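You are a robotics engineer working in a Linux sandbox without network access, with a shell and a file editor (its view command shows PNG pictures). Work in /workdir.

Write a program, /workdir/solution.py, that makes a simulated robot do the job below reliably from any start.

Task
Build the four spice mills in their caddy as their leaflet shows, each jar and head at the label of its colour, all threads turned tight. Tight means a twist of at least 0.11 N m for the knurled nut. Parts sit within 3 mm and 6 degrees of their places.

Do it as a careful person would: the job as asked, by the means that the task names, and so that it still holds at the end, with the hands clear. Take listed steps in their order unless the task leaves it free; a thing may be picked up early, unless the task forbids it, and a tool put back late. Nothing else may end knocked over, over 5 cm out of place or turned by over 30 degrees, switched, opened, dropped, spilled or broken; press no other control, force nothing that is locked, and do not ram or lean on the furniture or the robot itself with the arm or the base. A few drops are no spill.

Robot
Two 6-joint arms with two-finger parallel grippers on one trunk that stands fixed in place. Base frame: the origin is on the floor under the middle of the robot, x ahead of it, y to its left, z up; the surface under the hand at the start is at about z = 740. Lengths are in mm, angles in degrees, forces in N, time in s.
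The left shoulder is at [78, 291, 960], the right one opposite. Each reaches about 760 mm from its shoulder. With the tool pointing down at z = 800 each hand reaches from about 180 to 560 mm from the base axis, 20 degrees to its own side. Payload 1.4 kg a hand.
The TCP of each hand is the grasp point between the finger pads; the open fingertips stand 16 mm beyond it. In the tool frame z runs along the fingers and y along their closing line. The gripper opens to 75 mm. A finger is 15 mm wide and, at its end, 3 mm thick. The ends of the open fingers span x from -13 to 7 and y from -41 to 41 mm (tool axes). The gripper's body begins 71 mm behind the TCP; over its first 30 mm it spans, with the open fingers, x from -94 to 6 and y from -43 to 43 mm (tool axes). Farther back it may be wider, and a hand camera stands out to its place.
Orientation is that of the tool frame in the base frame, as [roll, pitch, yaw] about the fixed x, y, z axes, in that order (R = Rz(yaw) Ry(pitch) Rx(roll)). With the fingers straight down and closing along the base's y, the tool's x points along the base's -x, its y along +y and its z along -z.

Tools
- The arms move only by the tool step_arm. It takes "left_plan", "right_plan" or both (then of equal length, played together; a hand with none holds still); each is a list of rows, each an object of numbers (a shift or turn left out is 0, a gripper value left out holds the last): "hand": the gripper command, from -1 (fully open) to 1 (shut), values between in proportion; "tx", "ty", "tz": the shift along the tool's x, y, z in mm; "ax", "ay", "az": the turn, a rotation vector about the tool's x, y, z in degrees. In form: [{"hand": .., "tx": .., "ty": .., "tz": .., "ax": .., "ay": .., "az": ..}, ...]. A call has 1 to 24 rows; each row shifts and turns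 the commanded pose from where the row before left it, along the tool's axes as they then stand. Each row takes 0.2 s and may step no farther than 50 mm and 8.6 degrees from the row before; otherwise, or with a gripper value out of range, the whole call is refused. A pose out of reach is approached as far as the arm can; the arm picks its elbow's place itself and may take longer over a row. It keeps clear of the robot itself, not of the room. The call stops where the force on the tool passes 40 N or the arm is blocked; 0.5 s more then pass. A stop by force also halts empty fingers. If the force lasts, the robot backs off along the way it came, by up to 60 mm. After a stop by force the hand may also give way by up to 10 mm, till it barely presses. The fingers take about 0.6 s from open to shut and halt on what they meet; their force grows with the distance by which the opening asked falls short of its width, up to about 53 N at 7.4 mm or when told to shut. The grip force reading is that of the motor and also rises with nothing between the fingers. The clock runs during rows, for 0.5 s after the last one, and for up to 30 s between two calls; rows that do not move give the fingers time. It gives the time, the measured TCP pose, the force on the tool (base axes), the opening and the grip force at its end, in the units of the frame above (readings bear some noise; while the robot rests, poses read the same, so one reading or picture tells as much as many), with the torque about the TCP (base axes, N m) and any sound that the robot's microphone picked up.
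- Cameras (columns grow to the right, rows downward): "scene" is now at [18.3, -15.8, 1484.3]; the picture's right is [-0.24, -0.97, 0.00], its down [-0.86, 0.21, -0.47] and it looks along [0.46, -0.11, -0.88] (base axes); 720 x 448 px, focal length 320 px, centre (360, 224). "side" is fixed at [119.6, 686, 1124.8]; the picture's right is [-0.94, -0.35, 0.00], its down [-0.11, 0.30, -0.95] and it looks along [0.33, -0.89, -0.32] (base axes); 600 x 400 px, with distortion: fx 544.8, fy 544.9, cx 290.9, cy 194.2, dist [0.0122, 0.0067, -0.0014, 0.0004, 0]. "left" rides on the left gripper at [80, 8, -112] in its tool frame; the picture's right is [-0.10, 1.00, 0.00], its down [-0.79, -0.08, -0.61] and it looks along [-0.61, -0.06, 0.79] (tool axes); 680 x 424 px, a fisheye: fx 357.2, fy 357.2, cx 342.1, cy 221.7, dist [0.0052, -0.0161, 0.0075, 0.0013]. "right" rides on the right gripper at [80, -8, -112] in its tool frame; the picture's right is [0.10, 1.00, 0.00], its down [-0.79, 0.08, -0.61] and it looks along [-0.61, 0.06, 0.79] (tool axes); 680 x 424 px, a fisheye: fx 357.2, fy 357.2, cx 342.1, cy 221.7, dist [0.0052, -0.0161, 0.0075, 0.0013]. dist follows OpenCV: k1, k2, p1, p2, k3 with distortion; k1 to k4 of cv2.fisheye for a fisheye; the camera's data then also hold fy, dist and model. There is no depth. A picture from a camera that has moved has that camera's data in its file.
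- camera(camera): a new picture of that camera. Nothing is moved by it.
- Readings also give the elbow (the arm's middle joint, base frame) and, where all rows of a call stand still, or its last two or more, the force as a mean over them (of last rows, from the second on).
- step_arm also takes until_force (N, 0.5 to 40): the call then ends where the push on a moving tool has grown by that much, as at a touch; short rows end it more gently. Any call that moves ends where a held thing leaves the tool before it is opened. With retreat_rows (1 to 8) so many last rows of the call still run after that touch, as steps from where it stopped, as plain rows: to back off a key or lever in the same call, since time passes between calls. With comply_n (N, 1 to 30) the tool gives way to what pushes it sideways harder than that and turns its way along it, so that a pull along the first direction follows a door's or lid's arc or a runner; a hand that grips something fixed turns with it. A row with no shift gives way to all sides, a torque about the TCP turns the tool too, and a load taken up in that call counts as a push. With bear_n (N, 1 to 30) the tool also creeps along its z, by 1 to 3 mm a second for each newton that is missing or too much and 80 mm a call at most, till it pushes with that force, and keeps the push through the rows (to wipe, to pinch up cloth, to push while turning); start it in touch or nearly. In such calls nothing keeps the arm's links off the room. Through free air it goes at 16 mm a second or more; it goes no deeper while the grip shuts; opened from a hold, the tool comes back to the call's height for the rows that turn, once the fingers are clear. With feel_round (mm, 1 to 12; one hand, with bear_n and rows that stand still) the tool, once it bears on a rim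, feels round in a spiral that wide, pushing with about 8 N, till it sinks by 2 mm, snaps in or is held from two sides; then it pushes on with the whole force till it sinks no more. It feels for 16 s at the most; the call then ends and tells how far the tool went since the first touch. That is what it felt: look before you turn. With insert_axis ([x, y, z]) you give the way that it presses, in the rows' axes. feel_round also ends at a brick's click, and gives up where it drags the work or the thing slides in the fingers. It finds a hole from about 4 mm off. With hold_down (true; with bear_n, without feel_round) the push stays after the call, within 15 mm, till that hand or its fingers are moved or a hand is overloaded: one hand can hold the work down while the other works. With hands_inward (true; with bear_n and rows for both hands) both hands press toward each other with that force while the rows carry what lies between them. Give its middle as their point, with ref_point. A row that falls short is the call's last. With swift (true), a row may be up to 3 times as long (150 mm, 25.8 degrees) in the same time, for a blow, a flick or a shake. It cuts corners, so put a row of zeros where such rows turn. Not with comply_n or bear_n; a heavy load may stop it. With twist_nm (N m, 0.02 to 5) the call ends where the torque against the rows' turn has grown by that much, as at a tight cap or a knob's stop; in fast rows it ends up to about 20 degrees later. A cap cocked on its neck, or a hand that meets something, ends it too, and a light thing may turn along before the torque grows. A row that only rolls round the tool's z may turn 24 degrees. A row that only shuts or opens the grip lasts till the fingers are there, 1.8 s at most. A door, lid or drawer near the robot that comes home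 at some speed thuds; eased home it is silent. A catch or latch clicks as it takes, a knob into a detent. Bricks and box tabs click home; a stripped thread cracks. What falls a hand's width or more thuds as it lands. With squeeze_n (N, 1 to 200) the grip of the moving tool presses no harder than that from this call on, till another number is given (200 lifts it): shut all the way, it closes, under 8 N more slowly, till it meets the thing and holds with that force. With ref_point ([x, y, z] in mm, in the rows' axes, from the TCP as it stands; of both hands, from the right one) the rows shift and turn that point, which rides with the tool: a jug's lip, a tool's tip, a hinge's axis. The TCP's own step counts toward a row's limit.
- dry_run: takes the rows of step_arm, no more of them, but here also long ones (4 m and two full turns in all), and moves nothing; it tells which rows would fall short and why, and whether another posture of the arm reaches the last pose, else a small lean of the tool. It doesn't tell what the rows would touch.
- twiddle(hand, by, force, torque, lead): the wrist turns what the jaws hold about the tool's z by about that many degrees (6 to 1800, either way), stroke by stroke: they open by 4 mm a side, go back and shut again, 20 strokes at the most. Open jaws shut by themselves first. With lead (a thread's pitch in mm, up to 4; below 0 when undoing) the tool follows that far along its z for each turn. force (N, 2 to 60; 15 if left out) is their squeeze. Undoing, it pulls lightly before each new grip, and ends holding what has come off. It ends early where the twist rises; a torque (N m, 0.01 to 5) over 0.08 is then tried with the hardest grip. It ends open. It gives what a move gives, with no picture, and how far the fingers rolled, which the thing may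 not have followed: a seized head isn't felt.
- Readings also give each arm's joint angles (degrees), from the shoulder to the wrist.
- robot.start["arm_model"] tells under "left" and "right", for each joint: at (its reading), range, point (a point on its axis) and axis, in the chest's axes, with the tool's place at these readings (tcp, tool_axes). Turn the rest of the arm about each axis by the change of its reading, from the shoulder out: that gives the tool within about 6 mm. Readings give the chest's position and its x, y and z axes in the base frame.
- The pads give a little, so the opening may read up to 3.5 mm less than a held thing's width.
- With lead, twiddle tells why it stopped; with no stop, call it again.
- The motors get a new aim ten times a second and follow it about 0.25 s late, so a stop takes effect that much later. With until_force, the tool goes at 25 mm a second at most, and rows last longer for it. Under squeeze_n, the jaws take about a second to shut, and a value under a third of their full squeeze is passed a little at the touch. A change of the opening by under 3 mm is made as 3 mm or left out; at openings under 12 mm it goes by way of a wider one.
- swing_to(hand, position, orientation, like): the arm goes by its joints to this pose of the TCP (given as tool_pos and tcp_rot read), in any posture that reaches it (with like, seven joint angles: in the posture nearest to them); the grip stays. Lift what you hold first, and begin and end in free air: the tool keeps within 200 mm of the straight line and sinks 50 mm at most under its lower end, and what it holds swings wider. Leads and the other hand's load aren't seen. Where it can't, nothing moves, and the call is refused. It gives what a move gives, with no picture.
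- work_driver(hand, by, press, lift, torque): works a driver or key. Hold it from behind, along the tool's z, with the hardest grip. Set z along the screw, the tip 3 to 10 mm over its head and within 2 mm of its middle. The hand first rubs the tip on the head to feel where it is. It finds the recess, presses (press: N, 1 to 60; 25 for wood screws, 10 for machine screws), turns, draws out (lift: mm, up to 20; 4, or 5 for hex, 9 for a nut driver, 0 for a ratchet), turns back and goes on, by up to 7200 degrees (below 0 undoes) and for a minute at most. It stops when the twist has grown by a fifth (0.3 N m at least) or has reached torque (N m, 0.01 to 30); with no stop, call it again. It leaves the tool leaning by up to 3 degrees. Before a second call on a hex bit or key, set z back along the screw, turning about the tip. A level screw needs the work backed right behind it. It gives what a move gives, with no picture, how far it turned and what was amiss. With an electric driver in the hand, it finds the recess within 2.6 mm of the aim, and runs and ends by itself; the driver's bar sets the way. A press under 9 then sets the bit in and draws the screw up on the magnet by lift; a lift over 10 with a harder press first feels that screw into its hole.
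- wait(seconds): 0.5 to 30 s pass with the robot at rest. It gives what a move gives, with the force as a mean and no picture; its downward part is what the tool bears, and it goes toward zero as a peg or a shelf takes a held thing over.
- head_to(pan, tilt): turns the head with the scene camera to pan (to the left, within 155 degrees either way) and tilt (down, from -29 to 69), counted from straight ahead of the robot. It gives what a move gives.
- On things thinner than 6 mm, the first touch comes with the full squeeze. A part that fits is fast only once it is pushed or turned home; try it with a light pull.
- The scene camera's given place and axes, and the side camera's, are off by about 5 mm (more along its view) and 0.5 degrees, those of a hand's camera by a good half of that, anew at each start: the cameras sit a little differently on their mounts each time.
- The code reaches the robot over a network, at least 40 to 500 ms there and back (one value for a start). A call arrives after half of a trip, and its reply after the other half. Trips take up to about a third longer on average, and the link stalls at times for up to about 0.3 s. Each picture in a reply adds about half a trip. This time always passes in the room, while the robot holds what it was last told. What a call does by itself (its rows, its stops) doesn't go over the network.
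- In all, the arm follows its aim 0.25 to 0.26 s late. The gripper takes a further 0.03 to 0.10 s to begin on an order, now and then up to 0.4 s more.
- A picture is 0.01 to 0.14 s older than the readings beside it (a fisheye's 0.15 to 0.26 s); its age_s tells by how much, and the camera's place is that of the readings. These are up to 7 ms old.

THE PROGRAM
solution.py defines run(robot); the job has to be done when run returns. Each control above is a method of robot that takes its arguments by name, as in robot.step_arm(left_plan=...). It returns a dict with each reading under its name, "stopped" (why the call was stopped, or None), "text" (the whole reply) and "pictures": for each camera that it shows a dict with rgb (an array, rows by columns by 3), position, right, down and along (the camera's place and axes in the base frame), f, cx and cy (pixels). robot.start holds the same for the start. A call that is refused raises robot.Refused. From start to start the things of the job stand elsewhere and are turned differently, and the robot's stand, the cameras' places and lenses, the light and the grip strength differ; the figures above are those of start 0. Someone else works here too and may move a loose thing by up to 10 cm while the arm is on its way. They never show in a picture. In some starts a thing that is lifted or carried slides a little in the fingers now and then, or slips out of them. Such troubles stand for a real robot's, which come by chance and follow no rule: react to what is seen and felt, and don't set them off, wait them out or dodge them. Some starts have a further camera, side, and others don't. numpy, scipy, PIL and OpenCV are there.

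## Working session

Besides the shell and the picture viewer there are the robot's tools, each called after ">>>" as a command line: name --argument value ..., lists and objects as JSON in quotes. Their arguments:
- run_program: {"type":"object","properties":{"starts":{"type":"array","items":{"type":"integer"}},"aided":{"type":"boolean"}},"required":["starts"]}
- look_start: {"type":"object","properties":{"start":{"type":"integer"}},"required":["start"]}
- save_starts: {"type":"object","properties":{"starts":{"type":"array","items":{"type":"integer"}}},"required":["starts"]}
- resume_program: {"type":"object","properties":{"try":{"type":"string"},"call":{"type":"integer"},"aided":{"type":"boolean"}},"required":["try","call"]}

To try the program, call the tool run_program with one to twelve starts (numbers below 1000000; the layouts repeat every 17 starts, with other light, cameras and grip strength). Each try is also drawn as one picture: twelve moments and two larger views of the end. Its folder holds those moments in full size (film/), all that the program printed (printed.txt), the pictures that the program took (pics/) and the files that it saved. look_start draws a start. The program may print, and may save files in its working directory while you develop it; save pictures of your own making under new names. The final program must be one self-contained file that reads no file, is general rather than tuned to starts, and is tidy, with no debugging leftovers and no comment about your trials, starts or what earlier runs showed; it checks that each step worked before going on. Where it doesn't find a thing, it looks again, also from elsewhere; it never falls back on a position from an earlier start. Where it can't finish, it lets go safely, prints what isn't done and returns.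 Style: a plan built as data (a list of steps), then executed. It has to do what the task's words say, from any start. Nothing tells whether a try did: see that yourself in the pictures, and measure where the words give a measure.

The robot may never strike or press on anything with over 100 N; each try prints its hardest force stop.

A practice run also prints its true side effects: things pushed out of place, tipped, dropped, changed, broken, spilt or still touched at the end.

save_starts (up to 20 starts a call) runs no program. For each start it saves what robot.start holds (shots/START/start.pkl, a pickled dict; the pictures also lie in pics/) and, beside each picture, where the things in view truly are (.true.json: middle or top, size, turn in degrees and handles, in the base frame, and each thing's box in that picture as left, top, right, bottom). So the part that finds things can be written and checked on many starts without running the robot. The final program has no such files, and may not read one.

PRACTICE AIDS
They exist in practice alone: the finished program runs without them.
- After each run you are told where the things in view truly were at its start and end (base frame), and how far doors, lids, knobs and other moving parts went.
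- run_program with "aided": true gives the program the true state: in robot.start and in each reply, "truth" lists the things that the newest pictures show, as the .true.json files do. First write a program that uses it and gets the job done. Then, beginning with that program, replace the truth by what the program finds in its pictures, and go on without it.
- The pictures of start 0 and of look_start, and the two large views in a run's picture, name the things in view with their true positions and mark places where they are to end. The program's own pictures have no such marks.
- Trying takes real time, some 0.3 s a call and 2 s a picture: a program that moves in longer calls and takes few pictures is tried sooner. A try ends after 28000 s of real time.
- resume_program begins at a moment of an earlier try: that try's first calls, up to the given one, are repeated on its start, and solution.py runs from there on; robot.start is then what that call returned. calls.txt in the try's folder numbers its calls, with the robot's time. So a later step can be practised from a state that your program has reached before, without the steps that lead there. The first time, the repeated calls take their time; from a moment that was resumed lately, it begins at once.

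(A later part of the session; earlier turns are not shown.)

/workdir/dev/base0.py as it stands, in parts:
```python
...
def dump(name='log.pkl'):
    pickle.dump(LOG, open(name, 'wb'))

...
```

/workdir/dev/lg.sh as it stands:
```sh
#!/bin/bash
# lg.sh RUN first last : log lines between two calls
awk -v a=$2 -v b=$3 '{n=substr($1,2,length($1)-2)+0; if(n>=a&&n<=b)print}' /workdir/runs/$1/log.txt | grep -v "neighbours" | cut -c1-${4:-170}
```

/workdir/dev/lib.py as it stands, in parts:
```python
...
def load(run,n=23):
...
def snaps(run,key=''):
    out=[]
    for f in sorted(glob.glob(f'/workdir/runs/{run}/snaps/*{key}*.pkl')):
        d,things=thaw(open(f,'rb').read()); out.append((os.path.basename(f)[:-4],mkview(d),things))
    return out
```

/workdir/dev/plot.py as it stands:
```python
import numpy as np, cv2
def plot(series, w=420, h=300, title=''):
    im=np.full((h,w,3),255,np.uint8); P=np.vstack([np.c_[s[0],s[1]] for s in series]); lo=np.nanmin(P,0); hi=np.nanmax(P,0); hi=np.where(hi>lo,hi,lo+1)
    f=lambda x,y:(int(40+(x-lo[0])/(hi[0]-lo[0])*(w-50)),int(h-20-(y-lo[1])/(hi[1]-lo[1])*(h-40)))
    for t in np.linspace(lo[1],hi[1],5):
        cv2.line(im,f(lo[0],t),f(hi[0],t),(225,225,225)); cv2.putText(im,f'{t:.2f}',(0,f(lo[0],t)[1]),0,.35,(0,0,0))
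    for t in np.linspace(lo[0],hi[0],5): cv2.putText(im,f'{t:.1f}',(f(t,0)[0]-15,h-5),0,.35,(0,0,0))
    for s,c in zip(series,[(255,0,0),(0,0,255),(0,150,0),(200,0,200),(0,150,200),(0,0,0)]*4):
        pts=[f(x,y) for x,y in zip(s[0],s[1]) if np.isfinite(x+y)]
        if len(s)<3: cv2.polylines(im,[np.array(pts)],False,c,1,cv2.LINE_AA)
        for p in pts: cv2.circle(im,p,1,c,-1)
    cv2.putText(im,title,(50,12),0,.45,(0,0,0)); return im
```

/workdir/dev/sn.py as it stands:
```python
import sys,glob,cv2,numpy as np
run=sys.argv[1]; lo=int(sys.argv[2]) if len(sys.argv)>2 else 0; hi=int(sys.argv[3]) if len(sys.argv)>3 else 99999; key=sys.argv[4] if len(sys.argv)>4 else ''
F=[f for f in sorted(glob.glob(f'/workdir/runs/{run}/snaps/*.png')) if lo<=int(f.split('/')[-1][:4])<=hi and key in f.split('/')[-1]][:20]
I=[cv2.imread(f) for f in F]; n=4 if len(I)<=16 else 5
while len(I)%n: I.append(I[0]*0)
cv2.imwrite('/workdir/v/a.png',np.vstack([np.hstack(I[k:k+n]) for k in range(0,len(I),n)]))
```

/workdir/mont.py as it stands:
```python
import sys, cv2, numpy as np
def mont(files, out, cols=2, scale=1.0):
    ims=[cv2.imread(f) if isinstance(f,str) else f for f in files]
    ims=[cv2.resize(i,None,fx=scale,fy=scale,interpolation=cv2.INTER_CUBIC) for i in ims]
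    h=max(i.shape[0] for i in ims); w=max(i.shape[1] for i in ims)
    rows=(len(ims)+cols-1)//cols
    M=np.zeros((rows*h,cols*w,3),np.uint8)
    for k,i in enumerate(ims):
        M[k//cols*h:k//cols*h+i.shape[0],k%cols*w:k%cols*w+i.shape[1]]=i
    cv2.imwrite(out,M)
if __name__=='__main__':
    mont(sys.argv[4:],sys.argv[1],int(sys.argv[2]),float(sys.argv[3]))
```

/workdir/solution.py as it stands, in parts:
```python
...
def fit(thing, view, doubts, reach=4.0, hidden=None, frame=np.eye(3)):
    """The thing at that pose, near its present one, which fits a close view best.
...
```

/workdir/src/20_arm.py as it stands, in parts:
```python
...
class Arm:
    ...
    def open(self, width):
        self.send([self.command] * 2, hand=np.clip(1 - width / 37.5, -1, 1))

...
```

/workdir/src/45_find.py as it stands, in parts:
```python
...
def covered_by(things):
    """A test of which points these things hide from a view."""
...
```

```bash
cd /workdir && cat dev/t2.py dev/t3.py dev/t4.py dev/t5.py dev/s1.py dev/p2.py dev/st1.py; dev/lg.sh 022_start25 700 900 200
```

```text
from lib import *
run,side=sys.argv[1:3]; lo,hi=map(int,sys.argv[3:5])
T=pickle.load(open(f'/workdir/runs/{run}/trace.pkl','rb'))
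for t in T:
    if t[0]==side and lo<=t[1]<=hi: print(t[1],len(t[6]),'q',np.degrees(t[4]).round(),'dq',np.degrees(t[4]-t[2]).round(1),'lag',np.degrees(t[5]-t[4]).round(1),'used',np.degrees(t[8]).round(1),int(t[9]))
from lib import *
rows=[]
for k,run in enumerate(sorted(glob.glob('/workdir/runs/022_*'))):
    T=pickle.load(open(run+'/trace.pkl','rb')); st=int(run.split('start')[1])
    arms={s:Arm(FakeRobot(st),s) for s in ('left','right')}
    for t in T:
        side,call,q0,c0,q1,c1,cmds,way,lag,free,width=t
        rows.append(dict(st=st,side=side,call=call,q0=q0,c0=c0,q1=q1,c1=c1,n=len(cmds),way=way,used=lag,free=free,width=width,tau=arms[side].chain.weight(q1),last=cmds[-1]-cmds[max(len(cmds)-5,0)]))
D={k:np.array([r[k] for r in rows]) for k in rows[0]}
pickle.dump(D,open('/workdir/v/trace.pkl','wb'))
lag=np.degrees(D['c1']-D['q1']); dq=np.degrees(D['q1']-D['q0'])
ims=[]
for j in (0,1,2,3,4,5):
    m=(D['side']=='right')&D['free']&(D['way'][:,j]!=0)&(np.abs(lag[:,j])<4)
    big=np.abs(dq[:,j])>1.0
    x=D['tau'][:,j] if j in (1,2,3,4) else np.degrees(D['q1'][:,1])
    ims.append(plot([(x[m&big&(D['way'][:,j]>0)],lag[m&big&(D['way'][:,j]>0),j],0),(x[m&big&(D['way'][:,j]<0)],lag[m&big&(D['way'][:,j]<0),j],0),(x[m&~big],lag[m&~big,j],0)],title=f'J{j+1} lag vs torque'))
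cv2.imwrite('/workdir/v/a.png',np.vstack([np.hstack(ims[:3]),np.hstack(ims[3:])]))
from lib import *
D=pickle.load(open('/workdir/v/trace.pkl','rb'))
lag=np.degrees(D['c1']-D['q1']); dq=np.degrees(D['q1']-D['q0'])
half=np.tile([.46,0,1.02,1.15,.9,.74],(len(lag),1)); half[:,1]=0.65+0.105*np.abs(D['tau'][:,1])
res=lag-half*D['way']; res[D['way']==0]=np.nan
im=[]
for st in np.unique(D['st']):
  for side in ('right','left'):
    m=(D['st']==st)&(D['side']==side)&(D['free']|(D['n']>9))
    S=[]
    for j in (0,1,2,3):
        k=m&np.isfinite(res[:,j]); r=res[k,j]
        S.append((D['call'][k],np.clip(ndimage.median_filter(r,9),-2,2)))
    S.append((np.array([0,0]),np.array([-2,2])))
    im.append(plot(S,320,190,f'{st} {side}'))
cv2.imwrite('/workdir/v/a.png',np.vstack([np.hstack(im[k:k+4]) for k in range(0,16,4)]))
from lib import *
import re
D=pickle.load(open('/workdir/v/trace.pkl','rb'))
lag=np.degrees(D['c1']-D['q1']); dq=np.degrees(D['q1']-D['q0'])
ch={s:Chain(FakeRobot(2).start,s) for s in ('left','right')}
ring={st:int(re.search(r'\[(\d+)\] STEP 9 ',open(f'/workdir/runs/022_start{st}/log.txt').read()+'[9999] STEP 9 ').group(1)) for st in np.unique(D['st'])}
jar=(np.abs(D['width']-45)<1.5)&(D['call']<np.array([ring[s] for s in D['st']]))
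tl=np.array([ch[s].weight(q,1.0)-ch[s].weight(q) for s,q in zip(D['side'],D['q1'])])*jar[:,None]
good=~(((D['side']=='right')&np.isin(D['st'],(20,23))&(D['call']>195))|((D['side']=='left')&np.isin(D['st'],(21,25)))|((D['st']==19)&(D['call']>1150))|((D['st']==21)&(D['call']>840)))
nut=np.abs(D['width']-21)<1.5
for j in range(6):
  for name,sel in (('long',np.abs(dq[:,j])>1.5),('short',np.abs(dq[:,j])<=1.5)):
    m=good&sel&(D['way'][:,j]!=0)&(D['free']|(D['n']>12))&~nut
    w=D['way'][m,j]; A=np.c_[w,w*np.abs(D['tau'][m,j]),np.ones(m.sum()),D['tau'][m,j],tl[m,j]]; y=lag[m,j]; W=np.ones(len(y))
    for _ in range(8): x=np.linalg.lstsq(np.r_[A*W[:,None],.3*np.eye(5)],np.r_[y*W,np.zeros(5)],rcond=None)[0]; r=y-A@x; W=1/np.sqrt(1+(r/.3)**2)
    per=[np.median((r*w)[(D['st'][m]==s)&(D['side'][m]=='right')]) for s in (19,21,22,24,25,26)]
    print(j+1,name,m.sum(),x.round(3),'sd',round(1.48*np.median(np.abs(r)),2),'rms',r.std().round(2),np.array(per))
from lib import *
def state(run,k=-1):
    f=sorted(glob.glob(f'/workdir/runs/{run}/state_*.pkl'))[k]; return thaw(open(f,'rb').read())
def views(run): return [mkview(d) for d in thaw(open(f'/workdir/runs/{run}/views.pkl','rb').read())]
if __name__=='__main__':
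  for run in sorted(glob.glob('/workdir/runs/011_start*')):
    run=run.split('/')[-1]; n=int(run.split('start')[1])
    if not glob.glob(f'/workdir/runs/{run}/state_*.pkl'): continue
    j=state(run); T=truth(n); A=[];B=[];bad=[];dy=[]
    for t in j.room.things:
        c=[u for u in T if u['name'].endswith(t.kind)]
        if not c: continue
        u=min(c,key=lambda u:np.hypot(*(t.place[:2]-u['centre'][:2]))); A.append(t.place[:2]); B.append(u['centre'][:2])
        name={'sea':'blue','pink':'red','pepper':'black','dill':'green'}.get(u['name'].split()[0],u['name'].split()[0])
        if t.colour and name!=t.colour: bad.append(u['name'])
        if t.kind=='jar': dy.append(wrap(t.yaw/DEG-u['yaw'],90))
    A=np.array(A);B=np.array(B); M,_=cv2.estimateAffinePartial2D(A,B,ransacReprojThreshold=4); e=np.linalg.norm(A@M[:,:2].T+M[:,2]-B,axis=1)
    print(n,len(A),'err',e.mean().round(2),e.max().round(1),'scale',np.hypot(*M[0,:2]).round(4),'yaw',np.array(dy)+np.degrees(M[1,0]),bad,list(j.pockets),'min score',{k:round(min(t.score for t in j.room.things if t.kind==k),2) for k in TOPS})
from s1 import *
def fresh(run):
    j=state(run); j.mills={c:[] for c in COLOURS}; j.tight=[]; j.lost=[]
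    def take(t,g): j.carried=t; j.room.things.remove(t)
    def let_go(arm,goal):
        t=j.carried; t.place,t.axes,t.supports=goal.place,goal.axes,goal.supports; j.room.things.append(t)
    j.take=take; j.let_go=let_go; j.set_down=lambda g,s:let_go(None,s); j.insert=lambda *a:0; j.start_thread=lambda g,goal:let_go(None,goal)
    j.seating=lambda *a:(0,0); j.leave=j.turn_tight=j.travel=j.park=lambda *a:0
    for a in j.arms.values(): a.glide=a.look=lambda *a:0
    return j
for n in sys.argv[1:]:
    print('==',n); j=fresh('011_start'+n); t0=time.time()
    try:
        for s in PLAN[1:]: getattr(j,s[0])(*s[1:])
    except Trouble as e: print('FAIL',e)
    print('time',time.time()-t0)
import re,sys,glob,collections
for run in sorted(glob.glob(f'/workdir/runs/{sys.argv[1]}_*')):
    out=[];kind=None;n=0
    for l in open(run+'/log.txt'):
        if 'CARRY' in l or 'STEP' in l:
            if kind and n: out.append(f'{kind[0]}{n}')
            n=0
            if 'CARRY' in l: kind=re.search(r'(jar|ring|cone|head|nut)',l).group(1)
        m=re.search(r'lower ([\d.]+) ',l)
        if m and kind and abs(float(m.group(1))-{'jar':20.5,'ring':10.8,'cone':39,'head':13.5,'nut':10.3}[kind])<.01: n+=1
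    print(run[-7:],' '.join(out))
[701] spot black head [ 0.15 -0.13  0.  ] 0.0 1.4
[701] seating nut [-0.01 -0.   -0.87] height 0.88 slant 0.1 score 1.18
[711] stroke 0.88 30 twists [0.01, 0.03, 0.04, 0.04, 0.03, 0.04] held [ 0.72  0.   -1.  ] [ 0.92  0.45 -0.28] F[2.1 0.6 0.5] Mz-0.03 w21.1 g26.6  F[2.7 1.6 0.8] Mz0.04 w20.7 g26.4 
[715] spot black head [-0.79  0.29 -0.  ] -0.0 1.37
[715] seating nut [ 0.16  0.03 -0.75] height 0.12 slant 0.1 score 1.11
[724] stroke 0.12 30 twists [0.05, 0.02, 0.06, 0.05, 0.08, 0.05] held [0.69 0.   1.38] [ 1.41 -0.   -0.4 ] F[-0.5 -0.7  4.5] Mz-0.03 w20.7 g28.2  F[ 3.8  1.6 -0.1] Mz0.05 w20.7 g28.5 
[728] spot black head [ 0.25 -0.25 -0.  ] 0.0 1.41
[728] seating nut [ 0.06  0.02 -0.07] height 0.06 slant 0.1 score 1.19
[738] stroke 0.06 30 twists [0.04, 0.05, 0.05, 0.09, 0.31, 0.23] held [0.8  0.   1.46] [ 0.11  1.51 -0.12] F[3.  1.4 0. ] Mz0.07 w20.7 g29.0  F[ 2.7  1.8 -0.4] Mz0.23 w20.7 g28.7 
[742] spot black head [ 0.03 -0.08 -0.  ] 0.0 1.43
[742] seating nut [ 0.    0.01 -0.19] height -0.14 slant 0.2 score 1.36
[743] STEP 23 ('mount', 'nut', 2) robot time 1754.6 real 1843
[743] CARRY nut [ 242. -231.  740.] to green right lean 5 [(68, 65.0, 1.6), (82, 45.0, 0.5)] 180 
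[745] spot nut [-0.13  0.56 -0.  ] 0.0 1.4
[747] spot nut [ 0.25  0.73 -0.  ] 0.0 1.07
[749] spot nut [-0.01  0.41 -0.  ] -0.0 1.17
[752] take miss [ 1.39  0.05  1.68 -0.11 -0.23 -1.54] F[-0.2  0.9  1.5] Mz-0.05 w37.7 g0.1 
[753] shut F[ 0.2 -1.1  3.7] Mz-0.03 w21.1 g17.2 
[755] lifted [-0.86  0.   18.18] F[-1.3  1.3 -1.7] Mz-0.05 w21.1 g16.8 
[757] load nut [-0.02  0.22 -0.04] [ 0.04 -2.45  0.  ] 1.15 21.1
[757] spot green head [-0.49  0.16 -0.  ] 27.0 1.53
[760] load nut [0.   0.23 0.01] [ 0.01 -0.33  0.  ] 1.42 21.1
[760] spot green head [ 0.3   0.23 -0.  ] 0.0 1.59
[762] load nut [-0.11  0.13 -0.18] [-0.02 -0.68 -0.  ] 1.38 21.1
[762] spot green head [-0.01  0.25  0.  ] 0.0 1.39
[763] lower 10.3 (0, 0) [-0.17 -0.07 11.35] F[ 0.4 -1.2  0.7] Mz-0.03 w21.1 g17.2 
[764] lower 3.3 (0, 0) [0.82 0.04 4.63] F[-0.3 -0.3  4.1] Mz-0.02 w21.1 g16.5 
[765] lower 1.3 (0, 0) [ 0.67 -0.03  4.42] F[-1.1 -1.   3.6] Mz0.04 w21.1 g17.2 
[766] load nut [ 0.07 -0.11 -0.  ] [-0.01 -2.06  0.  ] 1.35 21.1
[766] spot green head [ 0.38 -0.05 -0.  ] 24.0 1.29
[766] nut offset [ 0.4  -0.05  4.42]
[768] first turn [-0.26 -1.22  3.55] F[ 1.2 -0.7  3.1] Mz0.04 w21.1 g16.4 
[769] load nut [-0.11 -0.06  0.03] [ 0.02 -0.9   0.  ] 1.54 21.1
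[769] spot green head [-0.75 -1.42 -0.  ] 28.5 1.55
[769] nut offset [0.41 0.09 3.52]
[774] spot green head [-1.3   0.96  0.  ] 0.0 1.3
[774] seating nut [ 0.08 -0.01 -1.  ] height 4.0 slant 0.2 score 1.34
[775] STEP 24 ('tighten',) robot time 1824.8 real 1923
[775] TIGHTEN right lean 5 82 arc 180 0.5
[777] spot green head [ 0.92  0.56 -0.  ] 0.0 1.4
[777] seating nut [ 0.07  0.   -0.31] height 3.68 slant 0.1 score 1.41
[780] spot green head [-0.43  0.09 -0.  ] 0.0 1.32
[780] seating nut [0.1  0.01 0.37] height 4.05 slant 0.1 score 1.02
[784] stroke 4.05 30 twists [0.01] held [-0.74 -0.   -0.87] [ 0.49 -1.17 -0.65] F[-0.4  0.3  3.6] Mz0.03 w20.7 g27.5  F[ 2.9 -1.  -0.1] Mz0.01 w20.7 g27.0 
[788] spot green head [ 0.64 -0.42 -0.  ] 0.0 1.31
[788] seating nut [ 0.02  0.   -0.52] height 3.53 slant 0.1 score 1.08
[793] stroke 3.53 30 twists [0.03] held [-0.82 -0.   -0.96] [-0.62 -0.92 -0.34] F[ 1.9  0.5 -0.1] Mz0.03 w20.7 g27.9  F[ 3.2  0.2 -0.2] Mz0.03 w20.7 g28.5 
[797] spot green head [-0.44  0.1  -0.  ] 0.0 1.28
[797] seating nut [-0.07  0.02 -0.11] height 3.42 slant 0.2 score 1.12
[800] stroke 3.42 30 twists [0.06] held [ 0.55 -0.    2.7 ] [ 0.43 -0.66 -0.8 ] F[1.7 0.  0. ] Mz-0.01 w20.7 g28.6  F[ 3.6 -0.1  1.3] Mz0.06 w20.7 g28.8 
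[804] spot green head [ 0.36  0.33 -0.  ] 0.0 1.36
[804] seating nut [-0.13  0.01 -0.76] height 2.66 slant 0.2 score 1.0
[809] stroke 2.66 30 twists [0.04] held [ 1.08 -0.    0.67] [-0.25 -1.66 -0.56] F[ 3.7  0.7 -1. ] Mz0.02 w20.7 g28.0  F[ 4.5 -0.1 -0.2] Mz0.04 w20.7 g28.6 
[813] spot green head [ 1.1  -0.07 -0.  ] 0.0 1.35
[813] seating nut [-0.16  0.   -0.63] height 2.03 slant 0.2 score 0.9
[817] stroke 2.03 30 twists [0.01] held [ 0.86 -0.    1.99] [-1.55 -1.58 -0.03] F[3.5 0.7 0.2] Mz-0.05 w20.7 g28.9  F[3.8 0.5 1. ] Mz0.01 w20.7 g28.4 
[821] spot green head [-0.86 -0.07 -0.  ] 0.0 1.39
[821] seating nut [-0.27  0.01 -0.36] height 1.67 slant 0.2 score 1.15
[824] stroke 1.67 30 twists [0.0] held [ 0.96 -0.    2.41] [-0.56 -1.8  -0.76] F[4.6 0.6 0.3] Mz-0.02 w20.7 g28.5  F[ 3.  -1.4  0.5] Mz0.0 w20.7 g28.1 
[828] spot green head [-0.63 -0.07 -0.  ] 0.0 1.36
[828] seating nut [ 0.01 -0.01 -0.67] height 1.0 slant 0.1 score 1.1
[838] stroke 1.0 30 twists [0.03, 0.03, 0.04, 0.04, 0.02, 0.04] held [ 0.41 -0.    2.3 ] [-1.24 -0.97 -0.37] F[1.9 0.  0.7] Mz0.03 w20.7 g28.2  F[ 2.2 -0.1  0.1] Mz0.04 w20.7 g28.5 
[842] spot green head [ 0.65  0.45 -0.  ] 0.0 1.34
[842] seating nut [-0.02 -0.   -0.57] height 0.43 slant 0.1 score 1.25
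[851] stroke 0.43 30 twists [0.05, 0.04, 0.05, 0.07, 0.06, 0.02] held [ 0.36 -0.   -1.15] [-0.65 -2.14 -0.84] F[ 0.2 -0.5  4.2] Mz-0.05 w20.7 g28.5  F[ 2.8 -0.4  0.3] Mz0.02 w20.7 g28.4 
[855] spot green head [ 0.09 -1.63  0.  ] 0.0 1.33
[855] seating nut [-0.07  0.01 -0.21] height 0.23 slant 0.2 score 1.23
[864] stroke 0.23 30 twists [0.08, 0.03, -0.01, 0.04, 0.06, 0.04] held [-0.68 -0.    0.65] [-0.37  0.56 -0.56] F[-0.4 -0.3  3.6] Mz-0.04 w20.7 g28.7  F[ 2.7  0.4 -0.7] Mz0.04 w20.7 g28.1 
[868] spot green head [-0.19  1.28 -0.  ] 0.0 1.3
[868] seating nut [-0.12  0.01 -0.58] height -0.35 slant 0.2 score 1.34
[877] stroke -0.35 30 twists [0.05, 0.03, 0.06, 0.05, 0.18, 0.26] held [ 0.61 -0.    1.61] [-0.66  0.79 -0.75] F[ 3.3  0.  -0.3] Mz0.03 w20.7 g27.5  F[3.3 0.7 0.4] Mz0.26 w21.1 g28.4 
[881] spot green head [-0.29 -0.07 -0.  ] 28.5 1.45
[881] seating nut [-0.1   0.01 -0.14] height -0.49 slant 0.2 score 1.51
[886] stroke -0.49 40 twists [0.36, 0.24] held [-0.9 -0.   3.1] [ 2.16  0.32 -0.59] F[ 2.1  0.  -0.5] Mz0.02 w20.7 g34.7  F[-4.9 -1.4  0.6] Mz0.24 w20.7 g33.3 
[889] spot green head [ 0.45 -0.26 -0.  ] 0.0 1.3
[889] seating nut [-0.08  0.02 -0.06] height -0.55 slant 0.2 score 1.29
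[890] STEP 25 ('mount', 'nut', 3) robot time 2094.7 real 2372
[890] CARRY nut [ 312.25 -112.    740.  ] to blue left lean 5 [(-60, 65.0, 1.4), (45, 45.0, 0.8)] 180 
[895] spot nut [-0.01  0.   -0.  ] 0.0 1.29
[897] spot nut [-0.26 -0.27 -0.  ] 0.0 1.15
[899] spot nut [ 0.63 -0.71 -0.  ] 0.0 1.37
```

```bash
cd /workdir && for s in 19 20 22 23 24 25; do grep -B1 "do not get down" runs/022_start$s/log.txt | grep "take miss" | sed "s/^/$s /" | cut -c1-130; done; echo; grep -h "take miss" runs/022_start2[1456]/log.txt | python3 -c "
import sys,re,numpy as np
A=np.array([[float(x) for x in re.search(r'miss \[(.*?)\]',l).group(1).split()] for l in sys.stdin]); print(len(A),A.mean(0).round(2),A.std(0).round(2))"; dev/lg.sh 022_start20 355 480 150
```

```text
19 [300] take miss [-1.73 -3.01 -2.04 -0.93 -0.4   2.79] F[-2.4 -5.6  0.9] Mz0.05 w44.5 g0.2 
19 [452] take miss [ 3.21  0.29  3.74  0.1  -0.34 -1.58] F[-0.1  0.4  1.1] Mz-0.02 w32.0 g0.0 
20 [101] take miss [1.4  0.79 4.51 0.38 0.03 0.66] F[-0.4 -1.  -1.9] Mz0.05 w67.9 g0.1 
20 [364] take miss [-0.67 -0.29  4.98 -1.36 -0.33 -0.49] F[ 5.  -0.7 -0.8] Mz0.03 w45.0 g0.1 
20 [442] take miss [ 2.11  2.16  9.24 -0.02 -0.48 -0.97] F[ 6.1  3.  -1.2] Mz-0.07 w47.4 g0.2 
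22 [118] take miss [ 3.01  3.91  5.33  0.58 -1.59  0.51] F[ 0.3  0.7 -1.2] Mz-0.11 w68.2 g0.1 
23 [157] take miss [ 1.44  2.14  4.7   0.49 -0.4   0.17] F[-0.5 -1.4  1.1] Mz-0.02 w67.5 g0.0 
23 [268] take miss [-2.16  3.04  5.93  0.51 -0.2   0.42] F[ 2.1  2.8 -0.4] Mz-0.02 w69.6 g0.0 
23 [281] take miss [-3.66  2.6  -0.94 -0.1  -0.23  1.37] F[1.8 2.6 0.3] Mz-0.04 w67.9 g0.1 
23 [295] take miss [-5.09  3.12 -0.17  0.21  0.59  1.61] F[ 2.8  2.4 -0.8] Mz0.05 w66.8 g0.0 
23 [308] take miss [-4.3   3.56 -0.76  0.14  0.04  0.94] F[ 2.4  2.8 -0.9] Mz0.04 w66.8 g0.1 
23 [353] take miss [-2.1   3.04  1.54 -0.38 -0.01  0.45] F[ 0.2 -0.5  2.2] Mz0.04 w45.8 g0.0 
23 [362] take miss [-2.41  3.27  0.91 -0.37  0.14  0.55] F[ 1.7  0.6 -1.4] Mz0.04 w45.8 g0.0 
23 [371] take miss [ 1.29  7.    2.59  0.01 -0.18  0.45] F[ 2.3  1.9 -1.2] Mz0.04 w45.8 g0.0 
23 [381] take miss [-3.16  2.64 -0.52 -0.4   0.27  0.78] F[ 2.9  1.3 -1.1] Mz0.01 w46.2 g0.0 
23 [808] take miss [-3.72  0.97 -1.88 -0.45  0.36  0.8 ] F[-0.4  0.1  0.9] Mz0.06 w37.8 g0.0 
24 [164] take miss [ 3.64 -1.24  2.94  0.57 -0.82 -0.24] F[ 2.1 -1.8 -1. ] Mz-0.04 w67.7 g0.0 
25 [174] take miss [-2.72  1.59 -4.63  0.73  0.79 -0.81] F[ 2.1 -1.5 -0.1] Mz-0.01 w67.7 g0.0 

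57 [ 0.1  -0.02  0.35 -0.01  0.13 -0.05] [1.07 0.85 1.48 0.34 0.47 0.64]
[355] spot black jar [-0.39  0.05  0.  ] -0.4 1.08
[355] seating ring [-0.06  0.11  0.82] height 0.82 slant 0.5 score 1.66
[357] STEP 10 ('mount', 'ring', 2) robot time 758.9 real 761
[357] CARRY ring [ 622.25 -415.    740.  ] to red right lean 25 [(-22, 45.0, 0.5), (15, 65.0, 0.4)] 180 
[359] spot ring [-3.13 -2.14 -0.  ] 0.0 1.67
[361] spot ring [-2.41  3.72 -0.  ] 0.0 1.36
[364] take miss [-0.67 -0.29  4.98 -1.36 -0.33 -0.49] F[ 5.  -0.7 -0.8] Mz0.03 w45.0 g0.1 
[364] TROUBLE the fingers do not get down to the ring
[366] CARRY ring [ 616.72 -413.43  740.  ] to red right lean 25 [(7, 45.0, 1.5), (15, 65.0, 0.4)] 180 
[368] spot ring [ 2.27 -5.85 -0.  ] 0.0 1.68
[370] spot ring [-1.01  3.08 -0.  ] 0.0 1.31
[373] take miss [ 0.35  0.19  3.33 -0.77 -0.19 -0.48] F[ 4.6 -0.9 -0.9] Mz-0.08 w46.8 g0.0 
[374] shut F[ 4.3 -1.3  0.5] Mz-0.03 w29.4 g14.8 
[375] lifted [ 4.14  0.   22.64] F[-0.7 -0.2 -2.4] Mz0.04 w29.4 g14.6 
[377] load ring [-0.05  0.11  0.04] [-0.    1.28  0.  ] 1.25 29.4
[377] spot red jar [-1.51 -0.46 -0.  ] 0.2 1.3
[379] load ring [-0.01 -0.01  0.14] [0.02 0.24 0.  ] 1.08 29.4
[379] spot red jar [-0.27 -0.07  0.  ] -0.5 1.12
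[381] load ring [-0.52 -0.01  0.33] [-0.02 -0.53  0.  ] 1.31 29.4
[381] spot red jar [-0.57 -0.   -0.  ] -0.1 1.29
[382] lower 10.8 (0, 0) [-1.95 -0.93  3.59] F[0.9 0.  0.6] Mz0.05 w29.4 g14.8 
[383] lower 9.3 (0, 0) [-0.42 -0.49  4.52] F[ 1.2 -0.5 -0.8] Mz0.02 w29.4 g14.5 
[384] lower 0.8 (0, 0) [-0.83 -0.19  1.17] F[ 3.   0.8 -0.5] Mz0.04 w29.4 g14.7 
[387] spot red jar [0.1  0.05 0.  ] -0.0 1.42
[387] seating ring [-0.03  0.07  0.52] height 0.52 slant 0.3 score 1.42
[389] STEP 11 ('mount', 'ring', 3) robot time 816.8 real 801
[389] CARRY ring [681.25 132.25 740.  ] to blue left lean 40 [(0, 45.0, 2.2), (-38, 65.0, 1.4)] 180 
[393] spot ring [-4.31 -0.58 -0.  ] 0.0 1.48
[395] spot ring [-4.01  0.81 -0.  ] -0.0 0.99
[398] take miss [-1.02 -0.23 -3.52 -0.36 -0.97  0.41] F[-5.8  1.7 -0.3] Mz0.05 w45.6 g0.0 
[399] shut F[-1.8 -0.7  0.7] Mz0.03 w0.0 g31.9 
[399] TROUBLE the fingers did not get hold of the ring
[401] CARRY ring [672.94 132.49 740.  ] to blue left lean 40 [(-30, 45.0, 1.8), (-38, 65.0, 1.4)] 180 
[403] spot ring [12.96 -1.65 -0.  ] 0.0 0.77
[405] spot ring [0.8 4.3 0. ] -0.0 1.32
[408] take miss [-0.79  0.25 -3.3  -0.96  0.09 -0.42] F[-2.5  0.6  0.5] Mz0.02 w45.9 g0.0 
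[409] shut F[-5.8  0.7  1.6] Mz0.02 w0.0 g0.1 
[409] TROUBLE the fingers did not get hold of the ring
[411] CARRY ring [616.5   38.75 740.  ] to green right lean 45 [(22, 85.0, 3.4), (0, 65.0, 2.0)] 180 
[416] spot ring [-1.96 -4.2  -0.  ] 0.0 1.89
[416] TROUBLE the ring is not where it was
[430] candidate ring [699.   127.75 740.  ] 1.07 5
[430] CARRY ring [614.54  34.55 740.  ] to green right lean 40 [(15, 85.0, 5.4), (-7, 65.0, 1.5)] 180 
[435] spot ring [ 0.29  0.18 -0.  ] 0.0 1.78
[437] spot ring [-1.21 -1.59 -0.  ] 0.0 1.57
[439] spot ring [-8.16  1.84 -0.  ] -0.0 1.15
[442] take miss [ 2.11  2.16  9.24 -0.02 -0.48 -0.97] F[ 6.1  3.  -1.2] Mz-0.07 w47.4 g0.2 
[442] TROUBLE the fingers do not get down to the ring
[445] CARRY ring [699.   127.75 740.  ] to blue left lean 45 [(0, 45.0, 7.0), (-60, 65.0, 2.2)] 180 
[450] spot ring [-3.33 -1.06 -0.  ] 0.0 1.41
[452] spot ring [-11.29   0.52  -0.  ] 0.0 0.71
[455] take miss [ 2.01 -0.9   2.78  0.59 -0.05  0.86] F[ 1.7 -0.9 -1.2] Mz0.02 w47.7 g0.0 
[456] shut F[ 2.7 -1.4 -1.6] Mz0.05 w0.0 g0.1 
[456] TROUBLE the fingers did not get hold of the ring
[458] CARRY ring [684.38 127.21 740.  ] to blue left lean 45 [(8, 45.0, 6.3), (-60, 65.0, 2.2)] 180 
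[460] spot ring [-8.17 -2.22 -0.  ] 0.0 0.4
[460] TROUBLE the ring is not where it was
[471] candidate ring [704.5 126.5 740. ] 1.35 5
[471] CARRY ring [704.5 126.5 740. ] to blue left lean 45 [(-30, 45.0, 7.4), (-60, 65.0, 2.2)] 180 
[473] spot ring [-2.35  2.12 -0.  ] 0.0 1.49
[475] spot ring [-2.47  2.54  0.  ] 0.0 0.92
[478] take miss [-0.8  -0.05 -2.97 -1.35 -0.4   1.54] F[-4.   0.2  1.5] Mz0.03 w46.5 g0.1 
[479] shut F[-1.5  0.2  2.1] Mz0.06 w0.0 g0.4 
[479] TROUBLE the fingers did not get hold of the ring
[479] GAVE UP the fingers did not get hold of the ring
```

```bash
cd /workdir && python3 dev/sn.py 022_start20 357 480 spot; grep -E "calibration|level" runs/022_start*/log.txt | cut -c1-250
```

```text
runs/022_start19/log.txt:[54] calibration 0.61 0.56 [ 0.47 -0.26 -0.03 -0.55 -1.25 -0.33] [-1.52 -0.18 -0.27  3.04 -2.2  -1.14] [0.09 0.12 0.12]
runs/022_start19/log.txt:[54] level [-0.28  0.1 ] [ 383.79 -106.56  739.73] [0.6, 1.1, -0.1, -0.5, -0.7, -0.2, 0.0, 0.4, -0.0, -0.3, 0.4, 0.5, 0.4, 0.3, -0.7, -0.7, -0.6, -0.3, 0.0, 0.0, 1.0, -0.2]
runs/022_start20/log.txt:[54] calibration 0.69 0.67 [-0.24  0.98 -0.11 -0.16 -0.88  1.09] [ 0.39  0.73  0.28 -1.24  1.21  1.04] [0.14 0.11 0.12]
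runs/022_start20/log.txt:[54] level [-0.65 -0.12] [ 457.55 -238.68  740.95] [0.5, 1.6, 0.2, -0.6, 0.2, -1.0, 0.3, 0.4, -0.9, 0.7, -0.3, -0.0, -0.8, -0.2, 0.2, -0.6, -0.6, 0.0, -0.0]
runs/022_start21/log.txt:[54] calibration 0.68 0.64 [ 0.59  0.16  0.09 -0.34  0.18  1.41] [-0.47  0.46 -0.28  2.    0.67 -1.25] [0.18 0.19 0.13]
runs/022_start21/log.txt:[54] level [-0.64  0.02] [322.92 -52.6  740.58] [0.5, 1.2, -0.7, -0.3, -1.0, 0.2, 0.5, 0.2, -0.6, -0.9, 0.7, 0.5, 0.5, 0.2, -0.5, -0.3, -0.3, -0.4, -0.8, -0.0, -0.5, -0.1]
runs/022_start22/log.txt:[54] calibration 0.64 0.61 [ 0.37  0.48  0.36 -0.29 -2.6   3.44] [-0.68 -0.17  0.16  3.97  2.19 -1.34] [0.15 0.13 0.18]
runs/022_start22/log.txt:[54] level [-0.84  0.06] [ 410.65 -199.87  739.85] [0.9, 2.3, 0.6, 0.0, -0.2, 0.3, 0.2, 0.2, 0.0, -0.8, 0.7, 0.1, -0.3, 0.0, -0.2, -0.4, 0.0, -0.4, -0.6, -0.6, -0.1, -0.0]
runs/022_start23/log.txt:[54] calibration 0.59 0.55 [ 0.7   0.27  0.01  1.29  0.68 -1.29] [-1.18 -0.16 -0.39  4.41 -2.59  0.78] [0.13 0.11 0.11]
runs/022_start23/log.txt:[54] level [-0.62 -0.07] [390.06 -59.29 740.27] [0.5, 1.5, 0.1, -0.2, 0.0, -0.6, -0.2, 0.3, -0.1, -0.1, 0.6, 0.4, 0.6, 0.3, -0.4, -1.0, -0.5, -0.4, -1.1, 1.6, -0.4, 0.3]
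runs/022_start24/log.txt:[54] calibration 0.61 0.57 [ 0.22  0.51 -0.07 -0.19 -1.88  0.5 ] [-0.61  0.29  0.07  2.22  0.39 -0.94] [0.12 0.13 0.12]
runs/022_start24/log.txt:[54] level [-0.92 -0.2 ] [ 398.88 -212.69  740.96] [0.4, 1.9, 0.7, -0.2, 0.4, 0.3, 0.3, -0.1, -0.3, 0.0, 0.3, 0.4, 0.1, 0.4, -0.6, -0.2, -0.3, -0.4, -1.2, 0.0, -0.5, -0.6]
runs/022_start25/log.txt:[54] calibration 0.61 0.57 [-0.43  0.64  0.25  0.91 -0.46 -3.56] [ 0.37  0.19 -0.08 -0.47 -0.43 -1.25] [0.13 0.13 0.15]
runs/022_start25/log.txt:[54] level [-0.94 -0.04] [ 338.98 -106.67  740.5 ] [0.8, 2.4, -0.4, -0.5, -0.0, -0.5, 0.4, 0.2, -0.2, 0.2, 0.3, 0.8, -0.1, 0.1, -0.6, -0.4, -1.0, -0.7, -0.6, -0.4, -0.2, 0.1]
runs/022_start26/log.txt:[54] calibration 0.65 0.63 [-0.35  0.13 -0.04 -0.28 -1.85 -1.77] [ 0.02  0.69 -0.76  0.69  0.8  -0.42] [0.15 0.12 0.1 ]
runs/022_start26/log.txt:[54] level [-0.53 -0.03] [ 376.19 -288.12  740.6 ] [0.3, 1.2, -0.7, -1.1, -0.1, -1.2, 0.3, -0.3, -0.6, 0.4, 0.3, -0.1, 0.7, 0.2, -0.9, -0.3, 0.1, -0.5, -0.6, -0.1, 2.0]
```

View /workdir/v/a.png

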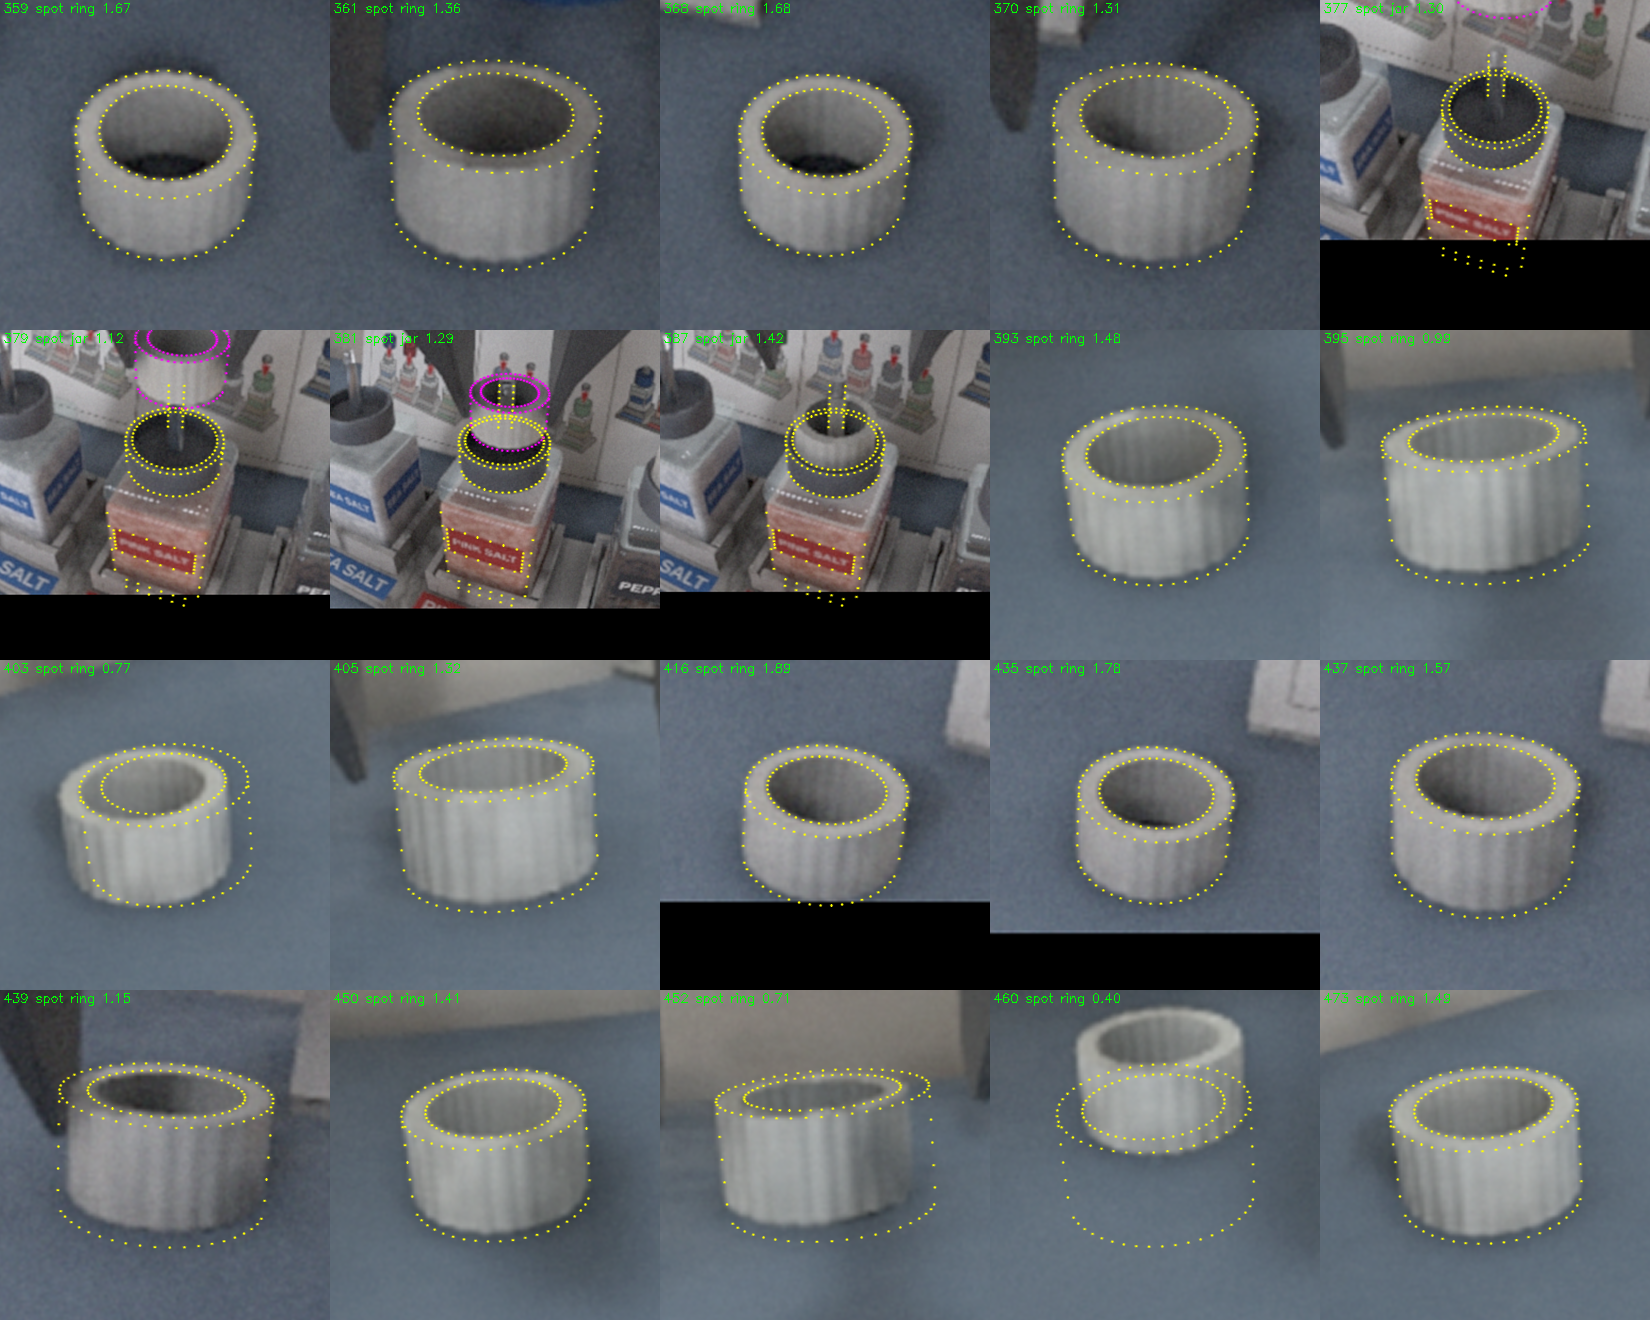

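```bash
cd /workdir && nproc && cat > dev/z1.py <<'EOF'
from lib import *
from multiprocessing import Pool
def work(run):
    out=[]
    for name,v,things in snaps(run,'spot'):
        t=things[0]
        if t.score<0.6 or t.kind=='caddy': continue
        hid=covered_by(list(things[1:]))
        f=t
        f=fit(t,v,(4,4,3,0,0,1.0*(t.kind=='jar')),1.5,hid)
        out.append(dict(run=run,call=int(name[:4]),kind=t.kind,side=v.side,place=t.place,new=f.place,cam=v.place,tcp=v.tcp,s0=t.score,s1=f.score,joints=v.joints,lean=np.degrees(np.arccos(-v.tool[2,2]))))
    return out
if __name__=='__main__':
    runs=[r.split('/')[-1] for r in sorted(glob.glob('/workdir/runs/022_*'))]
    with Pool(4) as p: R=sum(p.map(work,runs),[])
    pickle.dump(R,open('/workdir/v/z1.pkl','wb')); print(len(R))
EOF
cd dev && time python3 z1.py
```

```text
2
936
real	0m55.721s
user	1m26.533s
sys	0m4.201s
```

```bash
cd /workdir && cat dev/plot.py && cat > dev/z2.py <<'EOF'
from lib import *
R=pickle.load(open('/workdir/v/z1.pkl','rb'))
ims=[]
for run in sorted({r['run'] for r in R}):
  for side in ('right','left'):
    S=[]
    for kind in ('ring','cone','nut','head','jar'):
        m=[r for r in R if r['run']==run and r['side']==side and r['kind']==kind and r['place'][2]<745 and r['s1']>.9]
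        if not m: S.append((np.array([200.]),np.array([0.]),0)); continue
        S.append((np.array([np.hypot(r['tcp'][0]-60,abs(r['tcp'][1]-(300 if side=='left' else -300))) for r in m]),np.clip(np.array([r['new'][2]-r['place'][2] for r in m]),-6,6),0))
    S.append((np.array([150,700]),np.array([-6,6]),0))
    ims.append(plot(S,380,230,run[-2:]+side))
cv2.imwrite('/workdir/v/a.png',np.vstack([np.hstack(ims[k:k+4]) for k in range(0,16,4)]))
EOF
cd dev && python3 z2.py
```

```text
import numpy as np, cv2
def plot(series, w=420, h=300, title=''):
    im=np.full((h,w,3),255,np.uint8); P=np.vstack([np.c_[s[0],s[1]] for s in series]); lo=np.nanmin(P,0); hi=np.nanmax(P,0); hi=np.where(hi>lo,hi,lo+1)
    f=lambda x,y:(int(40+(x-lo[0])/(hi[0]-lo[0])*(w-50)),int(h-20-(y-lo[1])/(hi[1]-lo[1])*(h-40)))
    for t in np.linspace(lo[1],hi[1],5):
        cv2.line(im,f(lo[0],t),f(hi[0],t),(225,225,225)); cv2.putText(im,f'{t:.2f}',(0,f(lo[0],t)[1]),0,.35,(0,0,0))
    for t in np.linspace(lo[0],hi[0],5): cv2.putText(im,f'{t:.1f}',(f(t,0)[0]-15,h-5),0,.35,(0,0,0))
    for s,c in zip(series,[(255,0,0),(0,0,255),(0,150,0),(200,0,200),(0,150,200),(0,0,0)]*4):
        pts=[f(x,y) for x,y in zip(s[0],s[1]) if np.isfinite(x+y)]
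        if len(s)<3: cv2.polylines(im,[np.array(pts)],False,c,1,cv2.LINE_AA)
        for p in pts: cv2.circle(im,p,1,c,-1)
    cv2.putText(im,title,(50,12),0,.45,(0,0,0)); return im
```

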